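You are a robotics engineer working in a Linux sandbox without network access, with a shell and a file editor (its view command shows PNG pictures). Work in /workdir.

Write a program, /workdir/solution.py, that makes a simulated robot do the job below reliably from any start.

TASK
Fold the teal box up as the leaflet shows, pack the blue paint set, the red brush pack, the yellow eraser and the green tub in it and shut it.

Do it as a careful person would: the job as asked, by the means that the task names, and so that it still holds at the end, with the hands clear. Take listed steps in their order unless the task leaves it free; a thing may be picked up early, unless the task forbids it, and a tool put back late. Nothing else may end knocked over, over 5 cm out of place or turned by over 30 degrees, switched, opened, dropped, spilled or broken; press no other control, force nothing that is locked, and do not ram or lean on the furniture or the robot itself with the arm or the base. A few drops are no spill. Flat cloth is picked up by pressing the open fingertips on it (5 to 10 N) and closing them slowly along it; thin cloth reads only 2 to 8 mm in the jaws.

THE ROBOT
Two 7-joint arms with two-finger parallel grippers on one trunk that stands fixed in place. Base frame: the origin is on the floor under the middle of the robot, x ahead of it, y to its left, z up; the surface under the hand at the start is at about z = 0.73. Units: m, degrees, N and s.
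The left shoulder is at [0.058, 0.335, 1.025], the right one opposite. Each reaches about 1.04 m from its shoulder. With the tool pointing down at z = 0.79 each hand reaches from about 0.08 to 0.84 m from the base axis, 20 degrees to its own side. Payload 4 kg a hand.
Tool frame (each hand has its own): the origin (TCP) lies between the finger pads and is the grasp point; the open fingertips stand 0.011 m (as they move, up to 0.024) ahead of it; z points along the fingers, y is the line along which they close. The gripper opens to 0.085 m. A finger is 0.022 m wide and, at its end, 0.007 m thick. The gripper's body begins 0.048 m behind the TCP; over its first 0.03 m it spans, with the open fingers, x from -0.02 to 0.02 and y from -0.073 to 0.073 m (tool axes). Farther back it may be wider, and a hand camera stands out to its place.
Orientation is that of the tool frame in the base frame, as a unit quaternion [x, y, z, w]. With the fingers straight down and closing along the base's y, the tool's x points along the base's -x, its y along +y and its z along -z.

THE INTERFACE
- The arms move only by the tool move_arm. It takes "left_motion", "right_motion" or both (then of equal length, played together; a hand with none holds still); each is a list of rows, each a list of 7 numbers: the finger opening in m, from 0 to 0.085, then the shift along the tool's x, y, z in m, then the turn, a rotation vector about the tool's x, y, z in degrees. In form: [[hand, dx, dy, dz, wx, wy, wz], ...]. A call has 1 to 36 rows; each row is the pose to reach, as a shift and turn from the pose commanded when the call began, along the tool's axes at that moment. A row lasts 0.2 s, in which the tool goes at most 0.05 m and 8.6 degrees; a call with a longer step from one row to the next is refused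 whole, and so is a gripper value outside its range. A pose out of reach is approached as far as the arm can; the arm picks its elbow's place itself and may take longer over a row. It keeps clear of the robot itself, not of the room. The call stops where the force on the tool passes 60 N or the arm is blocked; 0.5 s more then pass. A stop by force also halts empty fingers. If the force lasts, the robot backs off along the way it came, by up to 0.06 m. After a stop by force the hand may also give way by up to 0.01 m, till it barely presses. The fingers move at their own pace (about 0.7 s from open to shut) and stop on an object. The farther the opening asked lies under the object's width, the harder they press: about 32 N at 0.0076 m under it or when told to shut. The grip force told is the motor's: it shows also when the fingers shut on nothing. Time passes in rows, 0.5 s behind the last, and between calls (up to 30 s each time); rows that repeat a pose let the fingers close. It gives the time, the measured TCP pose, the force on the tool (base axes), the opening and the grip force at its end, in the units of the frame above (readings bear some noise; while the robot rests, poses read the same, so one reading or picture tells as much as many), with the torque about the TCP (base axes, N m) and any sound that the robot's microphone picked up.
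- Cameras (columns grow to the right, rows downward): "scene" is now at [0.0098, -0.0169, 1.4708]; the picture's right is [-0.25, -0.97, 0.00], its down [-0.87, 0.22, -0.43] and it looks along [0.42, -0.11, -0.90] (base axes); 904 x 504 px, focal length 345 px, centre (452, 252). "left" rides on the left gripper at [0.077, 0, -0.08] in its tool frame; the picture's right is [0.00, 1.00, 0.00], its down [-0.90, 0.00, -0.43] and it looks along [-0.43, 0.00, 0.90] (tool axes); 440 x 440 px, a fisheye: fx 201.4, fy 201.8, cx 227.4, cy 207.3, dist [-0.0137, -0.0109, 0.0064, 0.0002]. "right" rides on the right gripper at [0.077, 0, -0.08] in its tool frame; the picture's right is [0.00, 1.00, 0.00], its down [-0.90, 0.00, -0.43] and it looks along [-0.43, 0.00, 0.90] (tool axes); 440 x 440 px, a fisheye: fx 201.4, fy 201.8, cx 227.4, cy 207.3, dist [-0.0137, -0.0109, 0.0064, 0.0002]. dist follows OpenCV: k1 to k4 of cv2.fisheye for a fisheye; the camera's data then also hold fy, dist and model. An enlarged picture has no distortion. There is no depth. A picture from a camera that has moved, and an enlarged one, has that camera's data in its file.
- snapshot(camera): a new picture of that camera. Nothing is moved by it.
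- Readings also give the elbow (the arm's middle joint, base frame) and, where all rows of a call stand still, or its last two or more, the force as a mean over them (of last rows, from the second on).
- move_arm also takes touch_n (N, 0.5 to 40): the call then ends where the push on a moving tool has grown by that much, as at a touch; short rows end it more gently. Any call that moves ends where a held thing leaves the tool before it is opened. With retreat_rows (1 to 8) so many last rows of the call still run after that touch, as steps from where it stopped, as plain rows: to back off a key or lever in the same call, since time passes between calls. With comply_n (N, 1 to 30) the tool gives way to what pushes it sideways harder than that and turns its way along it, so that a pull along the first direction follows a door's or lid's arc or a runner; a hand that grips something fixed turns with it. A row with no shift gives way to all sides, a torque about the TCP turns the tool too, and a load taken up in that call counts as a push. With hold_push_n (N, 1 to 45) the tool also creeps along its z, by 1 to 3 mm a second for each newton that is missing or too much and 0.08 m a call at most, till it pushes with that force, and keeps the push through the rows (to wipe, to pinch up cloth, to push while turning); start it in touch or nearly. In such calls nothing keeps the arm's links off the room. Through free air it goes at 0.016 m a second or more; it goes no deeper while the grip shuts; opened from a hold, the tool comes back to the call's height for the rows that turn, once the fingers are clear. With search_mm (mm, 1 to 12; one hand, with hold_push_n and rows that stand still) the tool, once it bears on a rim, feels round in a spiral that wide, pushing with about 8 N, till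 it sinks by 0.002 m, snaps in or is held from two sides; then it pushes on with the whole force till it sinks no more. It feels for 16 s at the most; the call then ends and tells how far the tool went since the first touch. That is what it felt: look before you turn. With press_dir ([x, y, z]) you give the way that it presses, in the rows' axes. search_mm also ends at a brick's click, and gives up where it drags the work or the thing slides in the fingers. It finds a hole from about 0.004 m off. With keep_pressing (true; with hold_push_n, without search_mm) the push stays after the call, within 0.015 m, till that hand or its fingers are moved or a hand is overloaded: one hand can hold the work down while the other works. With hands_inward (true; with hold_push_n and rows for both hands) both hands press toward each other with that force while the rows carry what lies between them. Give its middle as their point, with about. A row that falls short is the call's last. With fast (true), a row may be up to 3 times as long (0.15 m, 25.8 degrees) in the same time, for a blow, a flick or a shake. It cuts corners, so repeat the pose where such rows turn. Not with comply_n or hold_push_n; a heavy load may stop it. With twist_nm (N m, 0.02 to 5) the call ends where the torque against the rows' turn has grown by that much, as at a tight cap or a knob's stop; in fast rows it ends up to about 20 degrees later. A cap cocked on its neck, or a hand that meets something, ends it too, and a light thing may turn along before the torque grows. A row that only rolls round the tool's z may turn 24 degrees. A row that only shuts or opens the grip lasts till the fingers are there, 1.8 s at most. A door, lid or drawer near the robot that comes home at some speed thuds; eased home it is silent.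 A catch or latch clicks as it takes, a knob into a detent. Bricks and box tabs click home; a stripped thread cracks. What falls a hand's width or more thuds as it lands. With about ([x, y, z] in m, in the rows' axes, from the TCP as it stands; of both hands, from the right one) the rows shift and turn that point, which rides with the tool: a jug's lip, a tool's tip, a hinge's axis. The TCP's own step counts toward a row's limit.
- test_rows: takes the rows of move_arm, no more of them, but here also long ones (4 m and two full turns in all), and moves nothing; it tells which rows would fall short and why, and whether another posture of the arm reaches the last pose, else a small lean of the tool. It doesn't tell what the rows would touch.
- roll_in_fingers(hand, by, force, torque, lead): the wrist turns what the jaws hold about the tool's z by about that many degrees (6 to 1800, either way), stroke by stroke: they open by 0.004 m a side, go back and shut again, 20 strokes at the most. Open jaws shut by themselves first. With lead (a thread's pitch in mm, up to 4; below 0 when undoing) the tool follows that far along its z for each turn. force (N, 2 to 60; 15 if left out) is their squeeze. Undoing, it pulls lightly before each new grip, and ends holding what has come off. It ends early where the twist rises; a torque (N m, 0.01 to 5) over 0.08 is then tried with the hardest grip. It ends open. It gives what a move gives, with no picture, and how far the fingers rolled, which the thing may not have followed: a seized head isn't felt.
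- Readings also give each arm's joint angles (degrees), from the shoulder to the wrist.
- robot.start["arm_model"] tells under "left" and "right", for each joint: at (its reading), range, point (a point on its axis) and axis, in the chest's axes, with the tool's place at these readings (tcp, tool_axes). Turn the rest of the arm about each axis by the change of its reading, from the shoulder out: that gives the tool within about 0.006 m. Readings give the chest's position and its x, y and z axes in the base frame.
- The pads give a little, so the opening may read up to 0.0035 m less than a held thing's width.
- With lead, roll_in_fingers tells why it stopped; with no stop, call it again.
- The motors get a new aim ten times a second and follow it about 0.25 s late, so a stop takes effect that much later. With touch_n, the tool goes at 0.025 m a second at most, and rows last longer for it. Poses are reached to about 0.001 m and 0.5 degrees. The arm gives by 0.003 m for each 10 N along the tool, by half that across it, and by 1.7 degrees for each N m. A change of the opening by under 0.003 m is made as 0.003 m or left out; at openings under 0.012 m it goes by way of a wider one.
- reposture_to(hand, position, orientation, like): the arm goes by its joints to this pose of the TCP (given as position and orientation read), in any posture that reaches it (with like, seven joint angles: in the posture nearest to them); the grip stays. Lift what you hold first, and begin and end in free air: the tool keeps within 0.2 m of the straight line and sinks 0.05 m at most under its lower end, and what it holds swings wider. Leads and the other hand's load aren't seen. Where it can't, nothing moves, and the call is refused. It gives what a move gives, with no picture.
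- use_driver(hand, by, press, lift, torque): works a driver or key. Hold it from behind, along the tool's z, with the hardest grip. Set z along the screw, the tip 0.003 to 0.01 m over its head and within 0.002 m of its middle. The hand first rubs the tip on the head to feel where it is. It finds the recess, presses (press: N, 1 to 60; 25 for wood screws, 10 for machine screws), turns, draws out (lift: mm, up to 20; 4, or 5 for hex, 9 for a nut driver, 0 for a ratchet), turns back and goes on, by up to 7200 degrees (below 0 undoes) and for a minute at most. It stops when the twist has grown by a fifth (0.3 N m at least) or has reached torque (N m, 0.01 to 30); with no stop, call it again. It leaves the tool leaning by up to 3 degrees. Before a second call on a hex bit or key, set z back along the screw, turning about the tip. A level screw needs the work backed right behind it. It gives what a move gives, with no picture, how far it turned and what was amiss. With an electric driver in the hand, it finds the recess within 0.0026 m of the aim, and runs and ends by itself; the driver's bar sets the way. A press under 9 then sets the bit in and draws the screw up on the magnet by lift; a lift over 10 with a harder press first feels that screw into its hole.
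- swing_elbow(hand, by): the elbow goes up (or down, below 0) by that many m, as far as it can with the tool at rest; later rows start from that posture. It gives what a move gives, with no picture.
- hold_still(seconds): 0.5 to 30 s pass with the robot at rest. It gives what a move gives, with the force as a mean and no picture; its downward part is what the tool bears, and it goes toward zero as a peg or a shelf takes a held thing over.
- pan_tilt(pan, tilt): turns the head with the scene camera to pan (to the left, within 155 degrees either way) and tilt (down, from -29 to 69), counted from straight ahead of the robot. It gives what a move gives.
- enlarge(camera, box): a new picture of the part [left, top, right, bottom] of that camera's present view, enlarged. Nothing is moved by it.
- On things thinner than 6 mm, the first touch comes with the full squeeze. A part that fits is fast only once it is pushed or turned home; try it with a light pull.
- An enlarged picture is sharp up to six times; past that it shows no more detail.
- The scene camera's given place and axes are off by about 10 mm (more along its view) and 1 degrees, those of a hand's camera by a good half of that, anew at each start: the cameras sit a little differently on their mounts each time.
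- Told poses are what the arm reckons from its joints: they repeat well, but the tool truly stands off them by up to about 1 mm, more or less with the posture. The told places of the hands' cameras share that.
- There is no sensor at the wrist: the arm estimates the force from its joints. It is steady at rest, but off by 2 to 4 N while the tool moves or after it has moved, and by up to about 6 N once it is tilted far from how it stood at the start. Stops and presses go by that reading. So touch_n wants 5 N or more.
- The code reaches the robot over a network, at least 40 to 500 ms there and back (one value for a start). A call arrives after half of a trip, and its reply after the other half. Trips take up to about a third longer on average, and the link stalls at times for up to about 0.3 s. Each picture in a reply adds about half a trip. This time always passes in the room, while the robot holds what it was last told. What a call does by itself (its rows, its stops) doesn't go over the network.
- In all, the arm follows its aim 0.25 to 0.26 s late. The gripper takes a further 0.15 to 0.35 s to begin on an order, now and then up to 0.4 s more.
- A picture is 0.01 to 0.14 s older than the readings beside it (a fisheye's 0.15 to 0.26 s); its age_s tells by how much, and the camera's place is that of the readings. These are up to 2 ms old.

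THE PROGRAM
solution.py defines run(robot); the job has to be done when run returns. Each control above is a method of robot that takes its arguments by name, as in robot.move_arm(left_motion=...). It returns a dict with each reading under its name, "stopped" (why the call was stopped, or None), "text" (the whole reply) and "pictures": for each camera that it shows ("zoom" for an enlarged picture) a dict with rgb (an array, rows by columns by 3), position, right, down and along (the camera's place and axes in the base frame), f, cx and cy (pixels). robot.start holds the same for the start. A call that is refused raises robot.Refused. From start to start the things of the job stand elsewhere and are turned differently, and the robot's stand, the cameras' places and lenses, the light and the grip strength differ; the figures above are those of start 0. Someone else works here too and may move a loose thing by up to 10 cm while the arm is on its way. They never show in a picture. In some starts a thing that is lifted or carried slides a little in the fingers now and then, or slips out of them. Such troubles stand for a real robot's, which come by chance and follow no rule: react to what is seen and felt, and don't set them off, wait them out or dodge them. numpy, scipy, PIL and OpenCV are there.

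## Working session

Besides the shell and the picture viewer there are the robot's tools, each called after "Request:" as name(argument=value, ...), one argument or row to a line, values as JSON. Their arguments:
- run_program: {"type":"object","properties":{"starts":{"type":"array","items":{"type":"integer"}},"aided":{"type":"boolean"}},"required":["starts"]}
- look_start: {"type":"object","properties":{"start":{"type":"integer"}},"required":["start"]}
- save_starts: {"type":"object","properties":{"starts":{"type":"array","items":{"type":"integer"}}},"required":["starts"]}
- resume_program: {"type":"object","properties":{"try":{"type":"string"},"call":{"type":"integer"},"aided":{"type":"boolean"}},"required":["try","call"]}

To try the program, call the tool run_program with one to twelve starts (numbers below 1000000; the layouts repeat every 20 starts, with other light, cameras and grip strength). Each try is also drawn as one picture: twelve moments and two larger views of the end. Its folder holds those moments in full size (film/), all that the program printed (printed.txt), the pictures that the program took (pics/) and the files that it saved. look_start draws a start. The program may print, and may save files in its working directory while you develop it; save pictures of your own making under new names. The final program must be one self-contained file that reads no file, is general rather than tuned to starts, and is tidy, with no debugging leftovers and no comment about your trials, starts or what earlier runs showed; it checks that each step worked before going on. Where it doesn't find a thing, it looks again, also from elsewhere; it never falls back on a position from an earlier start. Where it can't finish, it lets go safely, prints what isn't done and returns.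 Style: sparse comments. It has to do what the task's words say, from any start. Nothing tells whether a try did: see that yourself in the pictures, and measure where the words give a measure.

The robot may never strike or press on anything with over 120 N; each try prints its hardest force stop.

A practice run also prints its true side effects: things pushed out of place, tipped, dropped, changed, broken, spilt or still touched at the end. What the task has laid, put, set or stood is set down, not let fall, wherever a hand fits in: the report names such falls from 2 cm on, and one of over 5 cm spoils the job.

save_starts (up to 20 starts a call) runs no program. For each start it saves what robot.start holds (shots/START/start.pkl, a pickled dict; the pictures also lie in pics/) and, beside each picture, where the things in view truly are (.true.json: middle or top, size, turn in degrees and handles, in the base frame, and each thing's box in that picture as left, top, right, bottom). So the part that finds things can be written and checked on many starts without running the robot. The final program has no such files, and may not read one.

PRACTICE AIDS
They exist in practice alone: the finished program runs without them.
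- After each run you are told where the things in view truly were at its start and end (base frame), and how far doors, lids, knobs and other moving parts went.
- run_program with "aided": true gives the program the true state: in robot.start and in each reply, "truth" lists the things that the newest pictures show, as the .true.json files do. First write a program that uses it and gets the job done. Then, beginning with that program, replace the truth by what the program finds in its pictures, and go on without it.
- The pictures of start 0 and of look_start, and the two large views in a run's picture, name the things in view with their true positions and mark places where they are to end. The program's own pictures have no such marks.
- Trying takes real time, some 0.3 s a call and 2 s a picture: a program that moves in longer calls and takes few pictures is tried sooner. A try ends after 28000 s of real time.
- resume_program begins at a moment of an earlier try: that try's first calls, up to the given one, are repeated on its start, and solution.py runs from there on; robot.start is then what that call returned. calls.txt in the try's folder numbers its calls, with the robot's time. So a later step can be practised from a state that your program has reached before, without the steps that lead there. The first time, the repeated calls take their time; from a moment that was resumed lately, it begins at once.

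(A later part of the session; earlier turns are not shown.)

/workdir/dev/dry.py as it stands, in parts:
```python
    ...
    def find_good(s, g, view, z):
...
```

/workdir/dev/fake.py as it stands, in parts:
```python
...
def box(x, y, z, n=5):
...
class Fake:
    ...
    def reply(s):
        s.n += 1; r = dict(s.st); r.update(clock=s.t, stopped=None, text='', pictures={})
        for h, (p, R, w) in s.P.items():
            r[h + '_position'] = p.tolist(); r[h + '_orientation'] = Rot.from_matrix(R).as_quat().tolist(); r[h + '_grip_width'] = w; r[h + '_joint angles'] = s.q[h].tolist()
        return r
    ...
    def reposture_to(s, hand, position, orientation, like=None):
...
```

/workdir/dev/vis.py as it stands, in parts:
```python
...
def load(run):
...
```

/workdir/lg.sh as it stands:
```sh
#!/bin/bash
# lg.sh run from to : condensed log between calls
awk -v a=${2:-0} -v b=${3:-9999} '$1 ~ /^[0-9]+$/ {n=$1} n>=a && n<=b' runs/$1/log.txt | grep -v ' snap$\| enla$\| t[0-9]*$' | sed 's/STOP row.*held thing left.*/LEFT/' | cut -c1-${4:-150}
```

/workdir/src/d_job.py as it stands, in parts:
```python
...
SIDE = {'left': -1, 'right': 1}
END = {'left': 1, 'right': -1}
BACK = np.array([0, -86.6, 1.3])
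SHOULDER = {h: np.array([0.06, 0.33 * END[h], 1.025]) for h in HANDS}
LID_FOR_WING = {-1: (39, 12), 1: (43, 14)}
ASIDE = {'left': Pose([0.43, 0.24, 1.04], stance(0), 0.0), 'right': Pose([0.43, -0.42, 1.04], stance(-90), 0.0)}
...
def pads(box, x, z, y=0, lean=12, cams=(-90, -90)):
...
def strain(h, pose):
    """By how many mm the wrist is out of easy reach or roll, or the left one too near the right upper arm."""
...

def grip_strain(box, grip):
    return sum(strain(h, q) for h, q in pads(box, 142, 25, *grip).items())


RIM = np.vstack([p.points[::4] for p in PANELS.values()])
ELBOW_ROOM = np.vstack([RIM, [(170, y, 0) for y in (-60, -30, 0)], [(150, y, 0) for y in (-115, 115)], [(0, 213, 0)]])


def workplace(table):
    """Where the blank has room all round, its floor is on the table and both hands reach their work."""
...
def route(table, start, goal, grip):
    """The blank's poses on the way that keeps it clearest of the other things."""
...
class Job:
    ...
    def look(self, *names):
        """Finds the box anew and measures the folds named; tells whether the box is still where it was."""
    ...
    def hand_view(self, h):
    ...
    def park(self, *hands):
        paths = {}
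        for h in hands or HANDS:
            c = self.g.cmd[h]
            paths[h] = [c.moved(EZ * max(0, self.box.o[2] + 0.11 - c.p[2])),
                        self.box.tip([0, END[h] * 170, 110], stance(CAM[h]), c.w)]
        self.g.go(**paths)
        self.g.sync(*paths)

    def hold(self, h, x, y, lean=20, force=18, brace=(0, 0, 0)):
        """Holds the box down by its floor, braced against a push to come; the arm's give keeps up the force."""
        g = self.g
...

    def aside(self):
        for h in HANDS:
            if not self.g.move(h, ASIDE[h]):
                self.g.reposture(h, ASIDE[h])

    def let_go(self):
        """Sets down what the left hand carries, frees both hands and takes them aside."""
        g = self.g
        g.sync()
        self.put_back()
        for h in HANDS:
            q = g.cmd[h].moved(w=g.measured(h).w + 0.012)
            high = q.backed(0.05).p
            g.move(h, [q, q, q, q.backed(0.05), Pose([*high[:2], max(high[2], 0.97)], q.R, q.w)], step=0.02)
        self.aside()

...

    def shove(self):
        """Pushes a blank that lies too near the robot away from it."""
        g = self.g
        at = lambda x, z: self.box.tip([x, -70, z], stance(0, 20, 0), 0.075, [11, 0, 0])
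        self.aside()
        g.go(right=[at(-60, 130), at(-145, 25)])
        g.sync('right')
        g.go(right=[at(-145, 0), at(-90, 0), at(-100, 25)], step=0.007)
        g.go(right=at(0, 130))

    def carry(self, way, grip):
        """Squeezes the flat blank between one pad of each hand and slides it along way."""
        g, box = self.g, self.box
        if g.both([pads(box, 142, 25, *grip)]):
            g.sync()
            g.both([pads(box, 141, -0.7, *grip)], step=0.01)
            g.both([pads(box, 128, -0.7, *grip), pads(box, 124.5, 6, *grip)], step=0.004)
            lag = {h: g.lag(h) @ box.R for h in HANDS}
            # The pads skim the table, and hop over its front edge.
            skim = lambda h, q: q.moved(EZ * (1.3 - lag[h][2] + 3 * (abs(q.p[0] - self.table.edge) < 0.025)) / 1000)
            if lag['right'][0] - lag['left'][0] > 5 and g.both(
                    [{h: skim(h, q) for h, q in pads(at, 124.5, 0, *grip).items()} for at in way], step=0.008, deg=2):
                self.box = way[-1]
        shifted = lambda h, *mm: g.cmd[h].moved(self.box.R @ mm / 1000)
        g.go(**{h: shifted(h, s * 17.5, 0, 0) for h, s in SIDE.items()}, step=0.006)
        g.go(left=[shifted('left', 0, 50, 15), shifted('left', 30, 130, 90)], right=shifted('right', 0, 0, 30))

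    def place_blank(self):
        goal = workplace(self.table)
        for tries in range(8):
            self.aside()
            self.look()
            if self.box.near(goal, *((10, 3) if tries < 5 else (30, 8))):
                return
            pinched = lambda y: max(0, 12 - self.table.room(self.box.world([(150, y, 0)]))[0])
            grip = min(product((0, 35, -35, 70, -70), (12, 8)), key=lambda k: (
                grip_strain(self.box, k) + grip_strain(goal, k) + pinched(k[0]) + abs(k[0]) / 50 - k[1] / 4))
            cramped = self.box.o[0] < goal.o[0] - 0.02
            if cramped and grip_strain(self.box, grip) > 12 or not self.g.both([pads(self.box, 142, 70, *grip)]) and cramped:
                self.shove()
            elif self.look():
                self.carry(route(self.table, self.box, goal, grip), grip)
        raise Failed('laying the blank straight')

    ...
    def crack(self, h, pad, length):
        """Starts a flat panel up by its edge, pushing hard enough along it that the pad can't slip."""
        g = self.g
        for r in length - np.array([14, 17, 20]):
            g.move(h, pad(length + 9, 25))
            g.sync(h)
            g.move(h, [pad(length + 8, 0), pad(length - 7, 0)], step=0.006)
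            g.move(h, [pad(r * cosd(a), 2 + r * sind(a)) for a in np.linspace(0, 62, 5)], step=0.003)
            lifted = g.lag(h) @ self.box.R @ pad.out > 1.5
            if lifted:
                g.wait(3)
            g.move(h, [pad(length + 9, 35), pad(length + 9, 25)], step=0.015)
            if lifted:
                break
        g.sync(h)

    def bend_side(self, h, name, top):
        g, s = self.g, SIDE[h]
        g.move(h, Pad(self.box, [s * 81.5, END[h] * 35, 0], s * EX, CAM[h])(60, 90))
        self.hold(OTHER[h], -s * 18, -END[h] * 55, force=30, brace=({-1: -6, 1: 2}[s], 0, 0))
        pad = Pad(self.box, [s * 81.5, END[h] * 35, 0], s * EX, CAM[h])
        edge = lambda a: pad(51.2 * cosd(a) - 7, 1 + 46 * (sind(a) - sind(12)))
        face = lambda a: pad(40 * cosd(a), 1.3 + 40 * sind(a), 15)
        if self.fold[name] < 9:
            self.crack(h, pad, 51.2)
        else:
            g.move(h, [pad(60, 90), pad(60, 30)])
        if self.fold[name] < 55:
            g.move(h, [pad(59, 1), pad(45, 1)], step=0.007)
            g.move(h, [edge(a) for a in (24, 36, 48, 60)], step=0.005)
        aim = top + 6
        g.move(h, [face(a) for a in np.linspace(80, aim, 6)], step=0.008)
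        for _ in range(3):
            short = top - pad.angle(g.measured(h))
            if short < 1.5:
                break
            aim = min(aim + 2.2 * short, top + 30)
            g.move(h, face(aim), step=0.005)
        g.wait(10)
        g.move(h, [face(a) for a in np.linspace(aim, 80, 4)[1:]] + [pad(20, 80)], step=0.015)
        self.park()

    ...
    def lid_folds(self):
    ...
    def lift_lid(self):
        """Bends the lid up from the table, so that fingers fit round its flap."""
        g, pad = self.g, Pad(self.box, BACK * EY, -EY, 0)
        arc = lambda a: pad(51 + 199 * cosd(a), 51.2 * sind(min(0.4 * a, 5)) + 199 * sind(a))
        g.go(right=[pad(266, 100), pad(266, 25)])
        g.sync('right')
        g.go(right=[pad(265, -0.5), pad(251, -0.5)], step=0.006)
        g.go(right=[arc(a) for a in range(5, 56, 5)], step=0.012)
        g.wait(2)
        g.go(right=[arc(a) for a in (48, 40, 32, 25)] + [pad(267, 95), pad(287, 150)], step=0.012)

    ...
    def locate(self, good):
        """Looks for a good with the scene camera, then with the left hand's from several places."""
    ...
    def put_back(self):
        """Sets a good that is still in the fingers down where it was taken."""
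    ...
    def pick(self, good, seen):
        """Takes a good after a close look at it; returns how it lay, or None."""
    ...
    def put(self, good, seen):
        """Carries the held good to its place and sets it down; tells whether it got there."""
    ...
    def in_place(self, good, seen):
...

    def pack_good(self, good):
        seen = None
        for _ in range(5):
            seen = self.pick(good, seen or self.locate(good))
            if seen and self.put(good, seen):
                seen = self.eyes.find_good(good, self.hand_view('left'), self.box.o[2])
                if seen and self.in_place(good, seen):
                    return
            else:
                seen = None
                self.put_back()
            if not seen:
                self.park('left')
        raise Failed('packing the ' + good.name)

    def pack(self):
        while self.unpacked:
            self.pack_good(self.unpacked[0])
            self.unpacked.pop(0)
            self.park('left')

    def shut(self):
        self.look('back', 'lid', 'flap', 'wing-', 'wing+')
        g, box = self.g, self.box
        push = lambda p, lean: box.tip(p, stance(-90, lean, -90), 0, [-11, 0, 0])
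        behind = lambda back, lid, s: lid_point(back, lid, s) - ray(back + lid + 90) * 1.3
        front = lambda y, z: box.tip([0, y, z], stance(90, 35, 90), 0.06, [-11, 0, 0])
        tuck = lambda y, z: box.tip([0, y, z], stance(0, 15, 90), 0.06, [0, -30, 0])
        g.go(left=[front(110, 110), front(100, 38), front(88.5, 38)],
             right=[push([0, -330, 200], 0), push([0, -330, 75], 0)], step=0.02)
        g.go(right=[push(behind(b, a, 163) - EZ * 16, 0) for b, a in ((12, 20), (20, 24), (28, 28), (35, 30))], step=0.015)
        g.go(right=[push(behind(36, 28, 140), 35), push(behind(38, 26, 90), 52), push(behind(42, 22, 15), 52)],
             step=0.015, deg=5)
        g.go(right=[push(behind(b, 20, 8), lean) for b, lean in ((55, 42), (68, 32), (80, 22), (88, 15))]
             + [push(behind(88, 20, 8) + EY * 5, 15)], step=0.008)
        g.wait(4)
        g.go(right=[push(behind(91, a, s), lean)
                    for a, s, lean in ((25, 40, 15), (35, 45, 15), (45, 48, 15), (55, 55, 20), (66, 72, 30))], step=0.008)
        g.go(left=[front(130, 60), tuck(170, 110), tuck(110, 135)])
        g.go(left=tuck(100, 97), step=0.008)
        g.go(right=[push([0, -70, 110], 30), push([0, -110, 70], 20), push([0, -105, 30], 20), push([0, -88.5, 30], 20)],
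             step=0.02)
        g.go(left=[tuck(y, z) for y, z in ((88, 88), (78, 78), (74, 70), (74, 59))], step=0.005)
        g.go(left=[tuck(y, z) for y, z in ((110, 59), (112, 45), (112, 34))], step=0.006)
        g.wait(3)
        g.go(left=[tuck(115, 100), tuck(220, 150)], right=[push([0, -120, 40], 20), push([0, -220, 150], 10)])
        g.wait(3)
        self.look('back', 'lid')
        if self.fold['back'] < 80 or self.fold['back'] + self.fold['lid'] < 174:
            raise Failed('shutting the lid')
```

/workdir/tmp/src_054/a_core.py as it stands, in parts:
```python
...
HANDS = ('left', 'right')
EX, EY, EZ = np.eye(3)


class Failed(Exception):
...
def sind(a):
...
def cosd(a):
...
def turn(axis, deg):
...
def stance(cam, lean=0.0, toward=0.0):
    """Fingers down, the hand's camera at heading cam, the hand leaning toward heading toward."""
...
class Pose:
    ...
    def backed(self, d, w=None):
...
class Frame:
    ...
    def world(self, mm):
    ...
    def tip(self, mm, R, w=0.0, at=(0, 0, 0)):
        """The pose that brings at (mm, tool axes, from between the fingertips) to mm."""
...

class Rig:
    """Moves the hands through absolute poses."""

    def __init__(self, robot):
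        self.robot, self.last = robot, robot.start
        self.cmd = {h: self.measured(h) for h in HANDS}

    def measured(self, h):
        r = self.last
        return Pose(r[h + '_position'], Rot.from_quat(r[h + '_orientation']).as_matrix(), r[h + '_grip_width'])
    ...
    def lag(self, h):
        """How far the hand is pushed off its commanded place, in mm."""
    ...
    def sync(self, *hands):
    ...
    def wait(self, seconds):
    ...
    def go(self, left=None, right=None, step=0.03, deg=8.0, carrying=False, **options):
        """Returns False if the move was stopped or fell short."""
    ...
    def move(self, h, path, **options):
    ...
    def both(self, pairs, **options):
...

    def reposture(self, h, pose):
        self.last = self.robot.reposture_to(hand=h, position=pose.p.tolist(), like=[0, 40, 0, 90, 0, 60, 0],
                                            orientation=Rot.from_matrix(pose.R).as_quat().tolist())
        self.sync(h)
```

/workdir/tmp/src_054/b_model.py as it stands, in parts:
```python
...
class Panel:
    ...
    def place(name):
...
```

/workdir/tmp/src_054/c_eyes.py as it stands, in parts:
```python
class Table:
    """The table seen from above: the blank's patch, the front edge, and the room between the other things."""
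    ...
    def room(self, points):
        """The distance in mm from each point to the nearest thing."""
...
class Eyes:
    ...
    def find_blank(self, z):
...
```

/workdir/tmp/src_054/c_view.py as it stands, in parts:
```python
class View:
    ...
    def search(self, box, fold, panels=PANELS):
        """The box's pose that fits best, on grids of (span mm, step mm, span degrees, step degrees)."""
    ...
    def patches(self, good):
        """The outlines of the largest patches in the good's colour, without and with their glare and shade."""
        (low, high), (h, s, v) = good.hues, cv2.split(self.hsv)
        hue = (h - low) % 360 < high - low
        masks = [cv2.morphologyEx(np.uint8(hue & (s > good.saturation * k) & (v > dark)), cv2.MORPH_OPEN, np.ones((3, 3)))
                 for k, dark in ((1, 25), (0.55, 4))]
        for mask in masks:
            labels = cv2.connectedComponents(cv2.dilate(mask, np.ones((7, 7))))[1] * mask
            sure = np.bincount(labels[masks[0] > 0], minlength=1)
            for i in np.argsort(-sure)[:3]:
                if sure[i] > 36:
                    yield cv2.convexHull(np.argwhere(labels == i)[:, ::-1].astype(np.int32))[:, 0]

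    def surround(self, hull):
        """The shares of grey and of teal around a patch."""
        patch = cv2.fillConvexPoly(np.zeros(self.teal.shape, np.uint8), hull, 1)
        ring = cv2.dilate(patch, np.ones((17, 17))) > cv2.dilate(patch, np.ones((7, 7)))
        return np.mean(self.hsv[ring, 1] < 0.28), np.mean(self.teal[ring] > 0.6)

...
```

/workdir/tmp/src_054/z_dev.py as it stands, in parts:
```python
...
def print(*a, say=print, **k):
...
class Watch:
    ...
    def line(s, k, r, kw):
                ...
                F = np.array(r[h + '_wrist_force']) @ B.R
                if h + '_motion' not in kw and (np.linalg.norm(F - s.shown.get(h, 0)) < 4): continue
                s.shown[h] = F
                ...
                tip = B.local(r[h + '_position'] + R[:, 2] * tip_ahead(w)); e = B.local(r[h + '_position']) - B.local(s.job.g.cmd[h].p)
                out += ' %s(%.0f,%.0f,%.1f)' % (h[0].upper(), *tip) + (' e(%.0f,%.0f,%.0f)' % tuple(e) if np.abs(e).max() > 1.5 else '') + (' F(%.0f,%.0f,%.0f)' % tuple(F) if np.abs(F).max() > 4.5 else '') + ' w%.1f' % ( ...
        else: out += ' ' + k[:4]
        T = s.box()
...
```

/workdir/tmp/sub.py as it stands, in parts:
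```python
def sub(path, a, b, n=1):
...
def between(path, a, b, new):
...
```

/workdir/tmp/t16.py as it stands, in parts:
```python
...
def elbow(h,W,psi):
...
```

View /workdir/tmp/a.png

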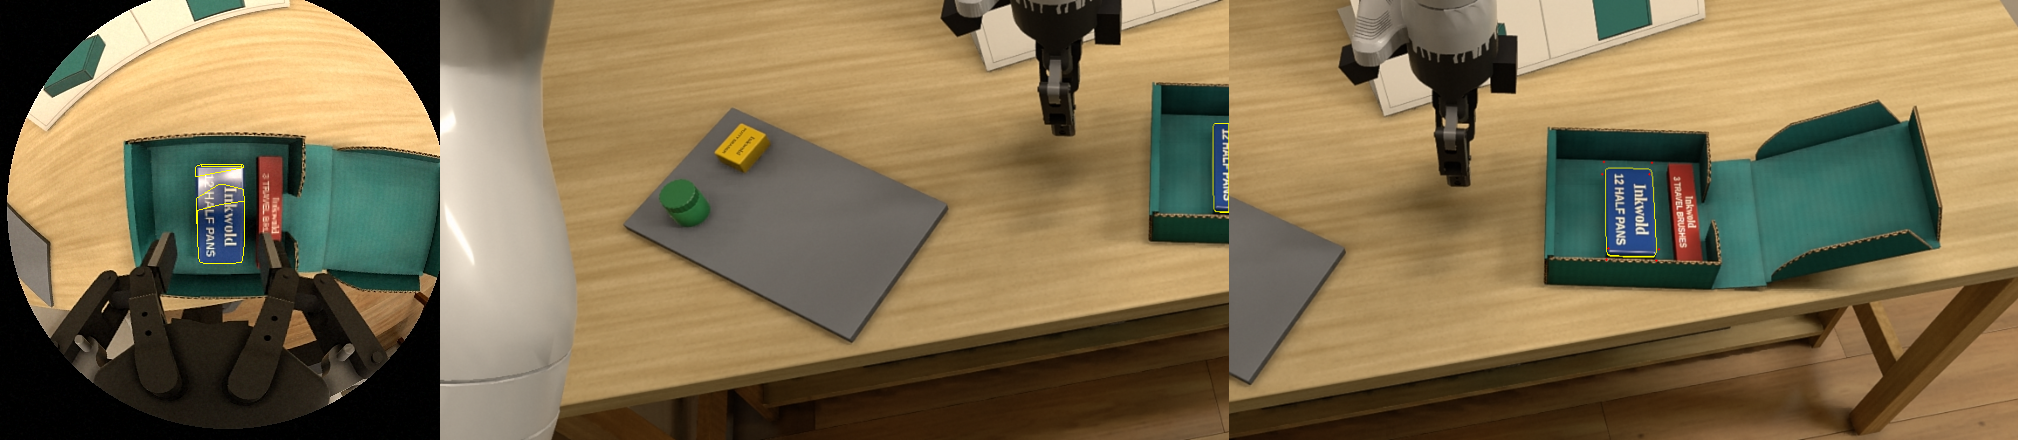

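```bash
cd /workdir && python3 - <<'E'
import pickle,glob,re
for d in sorted(glob.glob('/workdir/runs/05[34]*')):
    try: k=pickle.load(open(d+'/stage2.pkl','rb'))
    except: continue
    L=open(d+'/log.txt').read().split('\n')
    print(d[-11:],'edge %.3f'%k['table']['edge'],'box',[round(v,4) for v in k['box'][1]],round(k['box'][2]),'edge at X=%.0f'%((k['table']['edge']-k['box'][1][0])*1000))
    for l in [l for l in L if re.search(r'crack:83[24]',l) and 'L(-1' in l and float(re.search(r'L\(.*?,.*?,(.*?)\)',l).group(1))<15][:5]: print('    ',l[:100])
E
python3 tmp/t6.py | cut -c1-120; ./lg.sh 054_start7 62 110 130 | grep "carry:78[459]\|crack:83[45]\|saw"
```

```text
/053_start1 edge 0.230 box [0.4509, -0.1952, 0.7302] 0 edge at X=-221
      52 crack:832 t114 L(-117,35,3.7) e(-6,-0,1) F(-9,2,2) w31.7
053_start10 edge 0.375 box [0.5008, -0.2103, 0.7294] -9 edge at X=-126
      58 crack:832 t125 L(-117,35,2.3) e(-6,0,-1) F(-8,2,2) w31.2
053_start14 edge 0.325 box [0.4409, -0.1962, 0.73] 2 edge at X=-116
      50 crack:832 t132 L(-115,34,3.6) e(-4,-1,0) F(-6,-0,1) w31.3
/053_start4 edge 0.175 box [0.3802, -0.1208, 0.7301] 12 edge at X=-205
      73 crack:832 t148 L(-117,34,3.9) e(-6,-1,1) F(-7,2,0) w31.2
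054_start10 edge 0.375 box [0.4999, -0.2102, 0.7293] -9 edge at X=-125
      63 crack:834 t145 L(-116,35,3.3) e(-4,-0,0) F(-5,1,2) w30.8 g4
      67 crack:834 t154 L(-113,35,3.7) w30.4
/054_start4 edge 0.175 box [0.3806, -0.1194, 0.7301] 12 edge at X=-206
      63 crack:834 t159 L(-117,35,3.7) e(-5,-0,1) F(-9,-0,2) w31.2 g4
/054_start7 edge 0.280 box [0.4518, -0.1803, 0.731] 0 edge at X=-172
      94 crack:834 t205 L(-112,33,5.4) e(-1,-2,2) w30.5
      98 crack:834 t214 L(-112,34,5.5) e(-1,-2,2) w30.5
     102 crack:834 t223 L(-112,34,5.3) e(-1,-1,2) w30.5
     121 crack:834 t266 L(-112,34,5.5) e(-1,-1,2) w30.5
     125 crack:834 t274 L(-112,34,5.7) e(-1,-1,3) w30.5
0 1.1s [ 0.54 -0.23] -33 -> [ 0.45 -0.19] 0 room 79 edge 115 (0, 12) strain 0 0 pinch 0 way 52
1 1.1s [ 0.46 -0.24] -38 -> [ 0.45 -0.19] 0 room 38 edge 235 (0, 12) strain 0 0 pinch 0 way 41
2 1.1s [ 0.5  -0.11] 10 -> [ 0.45 -0.19] 0 room 85 edge 160 (0, 12) strain 0 0 pinch 0 way 42
3 1.1s [ 0.49 -0.12] -17 -> [ 0.45 -0.19] 0 room 30 edge 180 (0, 12) strain 0 0 pinch 0 way 17
4 1.1s [ 0.4  -0.18] -10 -> [ 0.4  -0.15] 6 room 15 edge 210 (0, 12) strain 0 0 pinch 0 way 33
5 1.1s [ 0.39 -0.08] -8 -> [ 0.42 -0.19] 0 room 16 edge 195 (0, 12) strain 0 0 pinch 0 way 49
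6 1.1s [ 0.44 -0.29] -24 -> [ 0.45 -0.21] 0 room 20 edge 220 (0, 12) strain 0 0 pinch 0 way 23
7 1.1s [ 0.49 -0.15] 9 -> [ 0.45 -0.19] 0 room 96 edge 180 (0, 12) strain 0 0 pinch 0 way 48
8 1.1s [ 0.45 -0.16] -16 -> [ 0.45 -0.19] 0 room 30 edge 235 (0, 12) strain 0 0 pinch 0 way 50
9 1.1s [ 0.5  -0.22] -37 -> [ 0.45 -0.19] 0 room 64 edge 175 (0, 12) strain 0 0 pinch 0 way 26
10 1.1s [ 0.53 -0.13] 25 -> [ 0.5  -0.21] -9 room 66 edge 125 (0, 8) strain 0 0 pinch 0 way 18
11 1.1s [ 0.56 -0.18] -38 -> [ 0.5  -0.21] -9 room 122 edge 120 (0, 12) strain 0 0 pinch 0 way 87
12 1.1s [ 0.5  -0.26] 24 -> [ 0.45 -0.19] 0 room 65 edge 185 (35, 12) strain 0 0 pinch 0 way 25
13 1.1s [ 0.42 -0.16] -11 -> [ 0.43 -0.19] 0 room 20 edge 220 (0, 12) strain 0 0 pinch 0 way 6
14 1.1s [ 0.57 -0.16] 7 -> [ 0.46 -0.18] 0 room 75 edge 120 (-70, 8) strain 11 0 pinch 0 way 24
15 1.1s [ 0.5  -0.07] -5 -> [ 0.45 -0.19] 0 room 51 edge 180 (0, 12) strain 0 0 pinch 0 way 12
16 1.1s [ 0.35 -0.14] 24 -> [ 0.44 -0.19] 0 room 15 edge 260 (70, 8) strain 0 0 pinch 0 way 34
17 1.1s [ 0.48 -0.16] 26 -> [ 0.45 -0.19] 0 room 95 edge 150 (0, 12) strain 0 0 pinch 0 way 62
18 1.1s [ 0.56 -0.19] -38 -> [ 0.45 -0.19] 0 room 120 edge 125 (0, 12) strain 0 0 pinch 0 way 11
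19 1.1s [ 0.53 -0.16] 2 -> [ 0.45 -0.19] 0 room 111 edge 115 (0, 12) strain 0 0 pinch 0 way 75
 68 carry:784 t151 L(-127,0,2.9) w30.0 R(127,0,3.4) w29.5
 69 carry:785 t153 L(-110,0,9.7) w30.0 R(109,-0,8.7) w30.0 box(-7,-1 y1 t0)
 78 carry:784 t170 L(-126,0,2.7) w30.0 R(126,-0,3.7) w30.0
 79 carry:785 t171 L(-116,-1,7.9) e(-6,-0,-1) F(-9,-1,-2) w31.9 g4 R(116,-0,11.2) e(6,-0,2) F(8,0,-1) w31.9 g4
 80 carry:789 t176 L(-95,-13,4.1) e(-7,-0,-2) F(-9,0,-1) w32.4 g4 R(137,-21,5.2) e(5,-1,3) F(6,2,-1) w32.4 g4 box(21,-17 y-2 t0)
 94 crack:834 t205 L(-112,33,5.4) e(-1,-2,2) w30.5
 95 crack:835 t210 L(-85,35,38.7) w30.0
 98 crack:834 t214 L(-112,34,5.5) e(-1,-2,2) w30.5
 99 crack:835 t219 L(-83,35,35.2) w30.0
102 crack:834 t223 L(-112,34,5.3) e(-1,-1,2) w30.5
103 crack:835 t227 L(-82,35,32.6) w30.0
```

```bash
cd /workdir && ./lg.sh 054_start7 420 457 150 | grep -v "aside\|let_go"; ./lg.sh 054_start4 302 320 150;  ./lg.sh 054_start10 369 390 150
```

```text
420 park:698 t953 L(-0,170,110.3) w40.8
== stage 8 shut (after call 420)
    saw B 12/12 L 9/9 P 80/81 W- 87/86 W+ 88/87
422 shut:1205 t959 L(-0,97,31.2) w60.0 R(-1,-342,76.2) w0.0 g16
423 shut:1207 t962 R(-0,-211,163.1) w0.0 g13 P111 L25
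424 shut:1208 t966 L(2,105,30.9) e(2,7,-1) F(-1,6,2) w60.5 R(1,-150,40.9) e(1,-11,2) F(-2,-9,6) w0.0 g16 box(-2,8 y0 t0) L16 B0
425 shut:1210 t969 R(0,-97,61.6) e(0,-4,4) F(-3,-4,8) w0.0 g16 box(-2,5 y0 t0) L64
427 shut:1213 t977 L(-0,97,31.5) w60.0 R(-0,-31,78.2) e(-0,-1,2) w0.0 g16 box(-2,-0 y0 t0) L84 P84
428 shut:1215 t981 L(0,80,142.5) w59.5 B4
429 shut:1216 t983 L(-0,71,103.9) w59.5
430 shut:1217 t985 R(-1,-100,28.1) e(-1,-1,2) w0.0 g10 box(-3,52 y0 t0) L41 B-0 P100
431 shut:1219 t988 L(-0,44,66.4) w59.5
432 shut:1220 t991 L(0,82,41.1) w59.5
434 shut:1222 t997 L(0,190,157.4) w59.5 R(-0,-233,149.4) e(0,-2,1) w0.0 g16 P73 L30
    saw ERR(-2,-3 y-1) B 5/-0 L 22/30 MOVED to 0.471 -0.130 -3
PRINT Trouble: shutting the lid
    saw ERR(-2,-3 y-0) B 2/0 L 27/30 P 73/73 W- 87/86 W+ 89/87
443 shut:1205 t1018 L(1,98,32.0) w60.0 R(-0,-341,75.0) w0.0 g16
444 shut:1207 t1021 R(-0,-210,162.0) w0.0 g16 L47
445 shut:1208 t1025 R(0,-140,39.2) w0.0 g10 box(-2,0 y-0 t0) L59 B30
446 shut:1210 t1028 R(1,-95,62.5) e(1,-2,5) F(-1,-4,12) w0.0 g10 box(-1,3 y1 t0) B76 L56 EB+ 106 EB- 107
447 shut:1212 t1032 R(2,-94,61.2) e(2,-2,4) F(1,-2,7) w0.0 g10 B78
448 shut:1213 t1036 R(1,-29,75.6) w0.0 g10 box(-2,0 y-0 t0) L73 B88
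449 shut:1215 t1040 L(0,82,143.3) w60.0 EB+ 90 EB- 90
450 shut:1216 t1041 L(0,71,105.2) w60.0
451 shut:1217 t1044 R(-0,-99,25.4) w0.0 g10 box(-2,2 y-0 t0) B85 L70
452 shut:1219 t1047 L(1,45,67.8) w60.5 P96 L81
453 shut:1220 t1049 L(1,83,42.8) w60.5 B88 P88 L92
455 shut:1222 t1056 L(1,191,157.6) w60.0 R(-0,-230,147.3) w0.0 g16
    saw ERR(-2,-3 y-1) B 85/88 L 95/92
    saw B 9/9 L 18/18 P 80/80 W- 88/87 W+ 87/87
303 shut:1205 t771 L(0,98,31.3) w60.8 R(-0,-341,75.1) w0.0 g26
304 shut:1207 t774 R(0,-210,161.9) w0.0 g22 box(-0,1 y0 t0) L30
305 shut:1208 t778 R(-0,-139,39.5) w0.0 g22 L27 B39
306 shut:1210 t781 R(-0,-93,57.4) w0.0 g22 B90
308 shut:1213 t790 R(-1,-29,76.2) w0.0 g22 L68
309 shut:1215 t794 L(0,81,142.4) w60.8
310 shut:1216 t796 L(-0,71,104.2) w60.8
311 shut:1217 t799 R(-0,-99,25.3) w0.0 g25 L66
312 shut:1219 t802 L(1,46,66.9) w60.8 B86 P94 L82 EB+ 89 EB- 89
313 shut:1220 t805 L(0,83,41.8) w60.8 B90 P89 L91
315 shut:1222 t811 L(1,191,158.2) w60.8 R(-0,-231,148.1) w0.0 g26
    saw B 89/90 L 90/91
    saw B 12/10 L 15/17 P 80/80 W- 88/88 W+ 89/88
370 shut:1205 t815 L(1,98,30.8) w60.4 R(-0,-342,75.3) w0.0 g27 box(1,-1 y-0 t0)
371 shut:1207 t819 R(-0,-211,162.6) w0.0 g27 box(1,1 y-0 t0) L28
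372 shut:1208 t822 R(0,-140,40.1) w0.0 g27 L25 B39
373 shut:1210 t825 R(-0,-94,58.2) w0.0 g28 B90
375 shut:1213 t833 R(0,-30,77.2) w0.0 g28 L68
376 shut:1215 t837 L(0,81,142.2) w60.4
377 shut:1216 t839 L(-0,71,104.3) w60.4
378 shut:1217 t841 R(-0,-100,26.0) w0.0 g27 L66
379 shut:1219 t844 L(0,46,66.5) w60.8 B87 P92 EB- 89 L82 EB+ 89
380 shut:1220 t847 L(0,84,41.9) w60.8 B90 P89 L91
382 shut:1222 t852 L(0,191,158.0) w60.4 R(0,-232,149.1) e(-0,-2,1) w0.0 g27
    saw B 89/90 L 90/91
```

```bash
cd /workdir && python3 - <<'E'
exec(open('tmp/sub.py').read())
sub('A',"EX, EY, EZ = np.eye(3)\n","""END = {'left': 1, 'right': -1}
SHOULDER = {h: np.array([0.058, 0.335 * END[h], 1.025]) for h in HANDS}
EX, EY, EZ = np.eye(3)
""")
sub('J',"END = {'left': 1, 'right': -1}\n","SWIVEL = {'left': 12, 'right': 20}\n")
sub('J',"SHOULDER = {h: np.array([0.06, 0.33 * END[h], 1.025]) for h in HANDS}\n","")
sub('A',"class Rig:\n",'''def elbow(h, pose, swivel):
    """Where the elbow is when it is swung swivel degrees outward from its highest place."""
    arm = pose.backed(0.31).p - SHOULDER[h]
    reach, out = np.linalg.norm(arm), np.cross(EZ, arm) / np.linalg.norm(arm[:2])
    along = min(0.421, (reach ** 2 + 0.421 ** 2 - 0.314 ** 2) / 2 / reach)
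    side = np.cross(arm / reach, out) * cosd(swivel) + out * END[h] * sind(swivel)
    return SHOULDER[h] + arm / reach * along + side * np.sqrt(0.421 ** 2 - along ** 2)


class Rig:
''')
between('A',"    def reposture(self, h, pose):",None,'''    def joints(self, h, pose, swivel, seed):
        model = self.robot.start['arm_model'][h]

        def misfit(q):
            R, t, places = np.eye(3), np.array(self.last['chest position']), []
            for point, axis, a in zip(np.array(model['point']), model['axis'], q - model['at']):
                places.append(R @ point + t)
                R = R @ turn(axis, a)
                t = places[-1] - R @ point
            twist = Rot.from_matrix(R @ np.transpose(model['tool_axes']) @ pose.R.T).as_rotvec()
            return np.r_[R @ model['tcp'] + t - pose.p, 0.3 * twist, 0.1 * (places[3] - elbow(h, pose, swivel))]

        low, high = np.transpose(model['range'])
        return least_squares(misfit, np.clip(seed, low + 4, high - 4), bounds=(low + 3, high - 3)).x

    def reposture(self, h, pose, swivel, seed=(0, 40, 0, 90, 0, 60, 0)):
        pressing = self.pressing(h)
        self.last = self.robot.reposture_to(hand=h, position=pose.p.tolist(), like=self.joints(h, pose, swivel, seed).tolist(),
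                                            orientation=Rot.from_matrix(pose.R).as_quat().tolist())
        self.sync(h)

    def set_elbow(self, h, swivel):
        """Swings the elbow back into place; over many moves it creeps toward the trunk and the other arm."""
        pose = self.measured(h)
        if np.linalg.norm(elbow(h, pose, swivel) - self.last[h + '_elbow']) > 0.055:
            self.reposture(h, pose, swivel, self.last[h + '_joint angles'])
''')
sub('A',"        pressing = self.pressing(h)\n","")
sub('J','''def grip_strain(box, grip):
    return sum(strain(h, q) for h, q in pads(box, 142, 25, *grip).items())
''','''def grip_strain(box, grip):
    """The strain of taking the blank by its sides, for which the arms cross."""
    poses, arms = pads(box, 142, 25, *grip), []
    for h, q in poses.items():
        joints = SHOULDER[h], elbow(h, q, {**SWIVEL, 'right': 35}[h]), q.backed(0.31).p, q.backed(0.1).p
        arms.append(np.linspace(joints[:-1], joints[1:], 12).reshape(-1, 3))
    gap = np.linalg.norm(arms[0][:, None] - arms[1], axis=2).min() * 1000
    return sum(strain(h, q) for h, q in poses.items()) + max(0, 120 - gap)
''')
sub('J',"""        self.g.go(**paths)
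        self.g.sync(*paths)
""","""        self.g.go(**paths)
        self.g.sync(*paths)
        for h in paths:
            self.g.set_elbow(h, SWIVEL[h])
""")
between('J',"    def aside(self):","    def let_go(",'''    def aside(self):
        for h in HANDS:
            self.g.move(h, ASIDE[h])
            self.g.set_elbow(h, SWIVEL[h])
            if np.linalg.norm(self.g.measured(h).p - ASIDE[h].p) > 0.02:
                self.g.reposture(h, ASIDE[h], SWIVEL[h])

''')
sub('J',"""        for h in HANDS:
            g.reposture(h, ASIDE[h])
        self.robot.pan""","""        for h in HANDS:
            g.reposture(h, ASIDE[h], SWIVEL[h])
        self.robot.pan""")
between('J',"    def shove(self):","    def carry(",'''    def shove(self, side, y, by, w):
        """Pushes the blank by its near or its far edge with the right hand's fingers, w apart."""
        g, edge = self.g, 133 if y > -142 else 120
        at = lambda d, z: self.box.tip([side * (edge + d), y, z], stance(0, 20, 90 + 90 * side), w, [-side * 11, 0, 0])
        g.go(right=[at(-70, 130), at(12, 25)])
        g.sync('right')
        g.go(right=[at(12, -1), at(-by, -1), at(10 - by, 25)], step=0.007)
        g.go(right=at(-edge, 130))

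''')
sub('J',"g.both([pads(box, 141, -0.7, *grip)], step=0.01)","g.both([pads(box, 141, -2.2, *grip)], step=0.01)")
sub('J',"[pads(box, 128, -0.7, *grip)","[pads(box, 127, -2.2, *grip)")
between('J',"            cramped = self.box.o[0]","        raise Failed('laying",'''            cramped, strained = goal.o[0] - self.box.o[0], grip_strain(self.box, grip) > 8
            if cramped > (0.02 if strained else 0.06):
                self.shove(-1, -70, 45, 0.075)
            elif strained and self.box.yaw > goal.yaw:
                self.shove(1, -235, np.clip(5 * (self.box.yaw - goal.yaw), 50, 100), 0.0)
            else:
                self.g.go(right=self.box.tip([60, -40, 130], stance(-90), 0.03))
                self.g.set_elbow('right', 40)
                self.g.both([pads(self.box, 142, 50, *grip)])
                if self.look():
                    self.carry(route(self.table, self.box, goal, grip), grip)
''')
between('J',"        for r in length - np.array([14, 17, 20]):","    def bend_side(",'''        for r in length - np.array([14, 14, 17]):
            g.move(h, pad(length + 9, 25))
            g.sync(h)
            g.move(h, [pad(length + 8, -2.2), pad(length - 7, -2.2)], step=0.006)
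            g.move(h, [pad(r * cosd(a), 2 + r * sind(a)) for a in np.linspace(0, 62, 5)], step=0.003)
            lifted = g.lag(h) @ self.box.R @ pad.out > 1.5
            if lifted:
                g.wait(3)
            g.move(h, [pad(length + 9, 35), pad(length + 9, 25)], step=0.015)
            if lifted:
                break
        g.sync(h)

''')
sub('J',"[pad(265, -0.5), pad(251, -0.5)]","[pad(265, -2.2), pad(251, -2.2)]")
between('J',"    def pack_good(self, good):","    def pack(self):",'''    def pack_good(self, good):
        seen = None
        for _ in range(6):
            seen = seen or self.locate(good)
            if self.in_place(good, seen):
                return
            seen = self.pick(good, seen)
            if seen and self.put(good, seen):
                seen = self.eyes.find_good(good, self.hand_view('left'), self.box.o[2])
            else:
                seen = None
                self.put_back()
            if not seen:
                self.park('left')
        raise Failed('packing the ' + good.name)

''')
between('V',"            for i in np.argsort(-sure)[:3]:","    def surround(",'''            largest = [i for i in np.argsort(-sure)[:3] if sure[i] > 36]
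            for group in [[i] for i in largest] + [largest[:2]] * (len(largest) > 1):
                yield cv2.convexHull(np.argwhere(np.isin(labels, group))[:, ::-1].astype(np.int32))[:, 0]

''')
between('J',"        g.go(left=[front(110, 110), front(100, 38)","        g.go(right=[push(behind(36, 28, 140)",'''        rising = np.linspace(np.minimum(self.lid_folds()[:2], (20, 24)), (35, 30), 5)
        under = [behind(b, a, 163) - EZ * 18 for b, a in rising]
        g.go(left=[front(110, 110), front(100, 38), front(88.5, 38)],
             right=[push([0, -330, 200], 0), push([0, -330, max(10, under[0][2] - 4)], 0)], step=0.02)
        g.go(right=[push(p, 0) for p in under], step=0.015)
''')
sub('Z',"out += ' %s(%.0f,%.0f,%.1f)' % (h[0].upper(), *tip)","sw = min(range(-90, 91, 2), key=lambda a: np.linalg.norm(elbow(h, Pose(r[h + '_position'], R, 0), a) - r[h + '_elbow']))\n                out += ' %s%d(%.0f,%.0f,%.1f)' % (h[0].upper(), sw, *tip)")
sub('Z',"if h + '_motion' not in kw and","if h + '_motion' not in kw and kw.get('hand') != h and")
E
grep -n "def reply" -A6 dev/fake.py | head -3; python3 - <<'E'
s=open('/workdir/dev/fake.py').read()
s=s.replace("r[h + '_joint angles'] = s.q[h].tolist()","r[h + '_joint angles'] = s.q[h].tolist(); r[h + '_elbow'] = s.arm[h].fk(s.q[h])[2][3].tolist()")
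open('/workdir/dev/fake.py','w').write(s)
E
cat > tmp/t6.py <<'E'
exec(open('/workdir/dev/vis.py').read()); exec(open('/workdir/src/d_job.py').read())
class R:
    def snapshot(s,camera): return {'pictures':{camera:st['pictures'][camera]}}
for n in map(int,sys.argv[1:]) if sys.argv[1:] else range(20):
    st=pickle.load(open(f'/workdir/shots/{n}/start.pkl','rb'))
    e=Eyes(R()); b=e.find_blank(0.73); tb=Table(e.scene,0.73); t=time.time(); goal=workplace(tb)
    pinched = lambda y: max(0, 12 - tb.room(b.world([(150, y, 0)]))[0])
    grip = min(product((0, 35, -35, 70, -70), (12, 8)), key=lambda k: (grip_strain(b, k) + grip_strain(goal, k) + pinched(k[0]) + abs(k[0]) / 50 - k[1] / 4))
    way=route(tb,b,goal,grip)
    print(n,'%.1fs'%(time.time()-t),b.o[:2].round(2),round(b.yaw),'->',goal.o[:2].round(2),goal.yaw,'room %.0f'%(tb.room(goal.world(ELBOW_ROOM)).min()),grip,'strain %.0f %.0f way %.0f'%(grip_strain(b,grip),grip_strain(goal,(35,12)),min(tb.room(w.world(RIM)).min() for w in way)),'wingroom %.0f'%tb.room(b.world([(135,-235,0)]))[0], 'st %.0f'%strain('right',b.tip([132,-235,0],stance(0,20,180))))
E
python3 tmp/t6.py 2 4 7 10 12 14 16 17 19; python3 tmp/t12.py 054_start10 263:1 279:1; python3 src/mk.py eyes; python3 dev/dry.py 1 4
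```

```text
43:    def reply(s):
44-        s.n += 1; r = dict(s.st); r.update(clock=s.t, stopped=None, text='', pictures={})
45-        for h, (p, R, w) in s.P.items():
2 1.4s [ 0.5  -0.11] 10 -> [ 0.45 -0.19] 0 room 85 (0, 12) strain 0 0 way 42 wingroom 38 st 0
4 1.2s [ 0.4  -0.18] -10 -> [ 0.4  -0.16] 6 room 15 (0, 12) strain 0 0 way 33 wingroom 101 st 0
7 1.3s [ 0.49 -0.15] 9 -> [ 0.45 -0.19] 0 room 96 (0, 12) strain 0 0 way 48 wingroom 42 st 0
10 1.3s [ 0.53 -0.13] 25 -> [ 0.49 -0.19] -6 room 74 (70, 8) strain 26 0 way 18 wingroom 15 st 0
12 1.3s [ 0.5  -0.26] 24 -> [ 0.45 -0.19] 0 room 65 (70, 8) strain 29 0 way 25 wingroom 1 st 0
14 1.2s [ 0.57 -0.16] 7 -> [ 0.46 -0.18] 0 room 75 (0, 8) strain 40 0 way 24 wingroom 6 st 0
16 1.2s [ 0.35 -0.14] 24 -> [ 0.44 -0.19] 0 room 15 (70, 8) strain 0 0 way 34 wingroom 73 st 0
17 1.2s [ 0.48 -0.16] 26 -> [ 0.45 -0.19] 0 room 95 (70, 8) strain 0 0 way 62 wingroom 52 st 0
19 1.2s [ 0.53 -0.16] 2 -> [ 0.45 -0.19] 0 room 111 (-35, 12) strain 0 0 way 75 wingroom 105 st 0
263 0.5308440266935935 (112, 52, 21)
279 0.5321782428317409 (112, 52, 21)
1448 lines
dry 1 242 calls, 691 s
call 99 hands 14 mm attempt:1288>fold_ears:954>fold_ear_pair:941>crease:865><lambda>:941>bend_ear:933>play2:1424>play:143
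dry 4 243 calls, 698 s
```

```bash
cd /workdir; cat > tmp/t17.py <<'E'
exec(open('/workdir/dev/vis.py').read()); exec(open('/workdir/src/d_job.py').read())
ims=[]
for r in sys.argv[1:]:
    k=pickle.load(open('/workdir/runs/%s/stage1.pkl'%r,'rb')); tb=Table.__new__(Table); vars(tb).update(k['table']); b=Frame(*k['box'][1:]); goal=workplace(tb)
    print(r,b.o.round(3),round(b.yaw),goal.o[:2].round(2),goal.yaw,'wingroom',tb.room(b.world([(135,-235,0),(135,-270,0),(135,-200,0)])).round(),[round(min(grip_strain(b,(y,l)) for l in (8,12))) for y in (0,35,70)])
    im=cv2.cvtColor(np.clip(tb.distance*2+60*(tb.distance>0),0,255).astype(np.uint8),cv2.COLOR_GRAY2BGR); im=cv2.resize(im,None,fx=2,fy=2)
    for f,c in ((b,(0,0,255)),(goal,(255,0,0))):
        for p in (f.world(RIM)[:,:2]-tb.CORNER)/tb.CELL*2: cv2.circle(im,(int(p[1]),int(p[0])),1,c,-1)
    ims.append(im[::-1,::-1][:,100:620])
cv2.imwrite('/workdir/tmp/a.png',np.hstack(ims))
E
python3 tmp/t17.py 054_start10 054_start12 053_start14
```

```text
054_start10 [ 0.537 -0.136  0.729] 24 [ 0.49 -0.19] -6 wingroom [19. 10. 24.] [49, 36, 25]
054_start12 [ 0.512 -0.266  0.73 ] 25 [ 0.45 -0.19] 0 wingroom [ 88. 115.  61.] [83, 47, 34]
053_start14 [ 0.559 -0.169  0.73 ] 8 [ 0.45 -0.19] 0 wingroom [13. 41. -5.] [17, 13, 20]
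```

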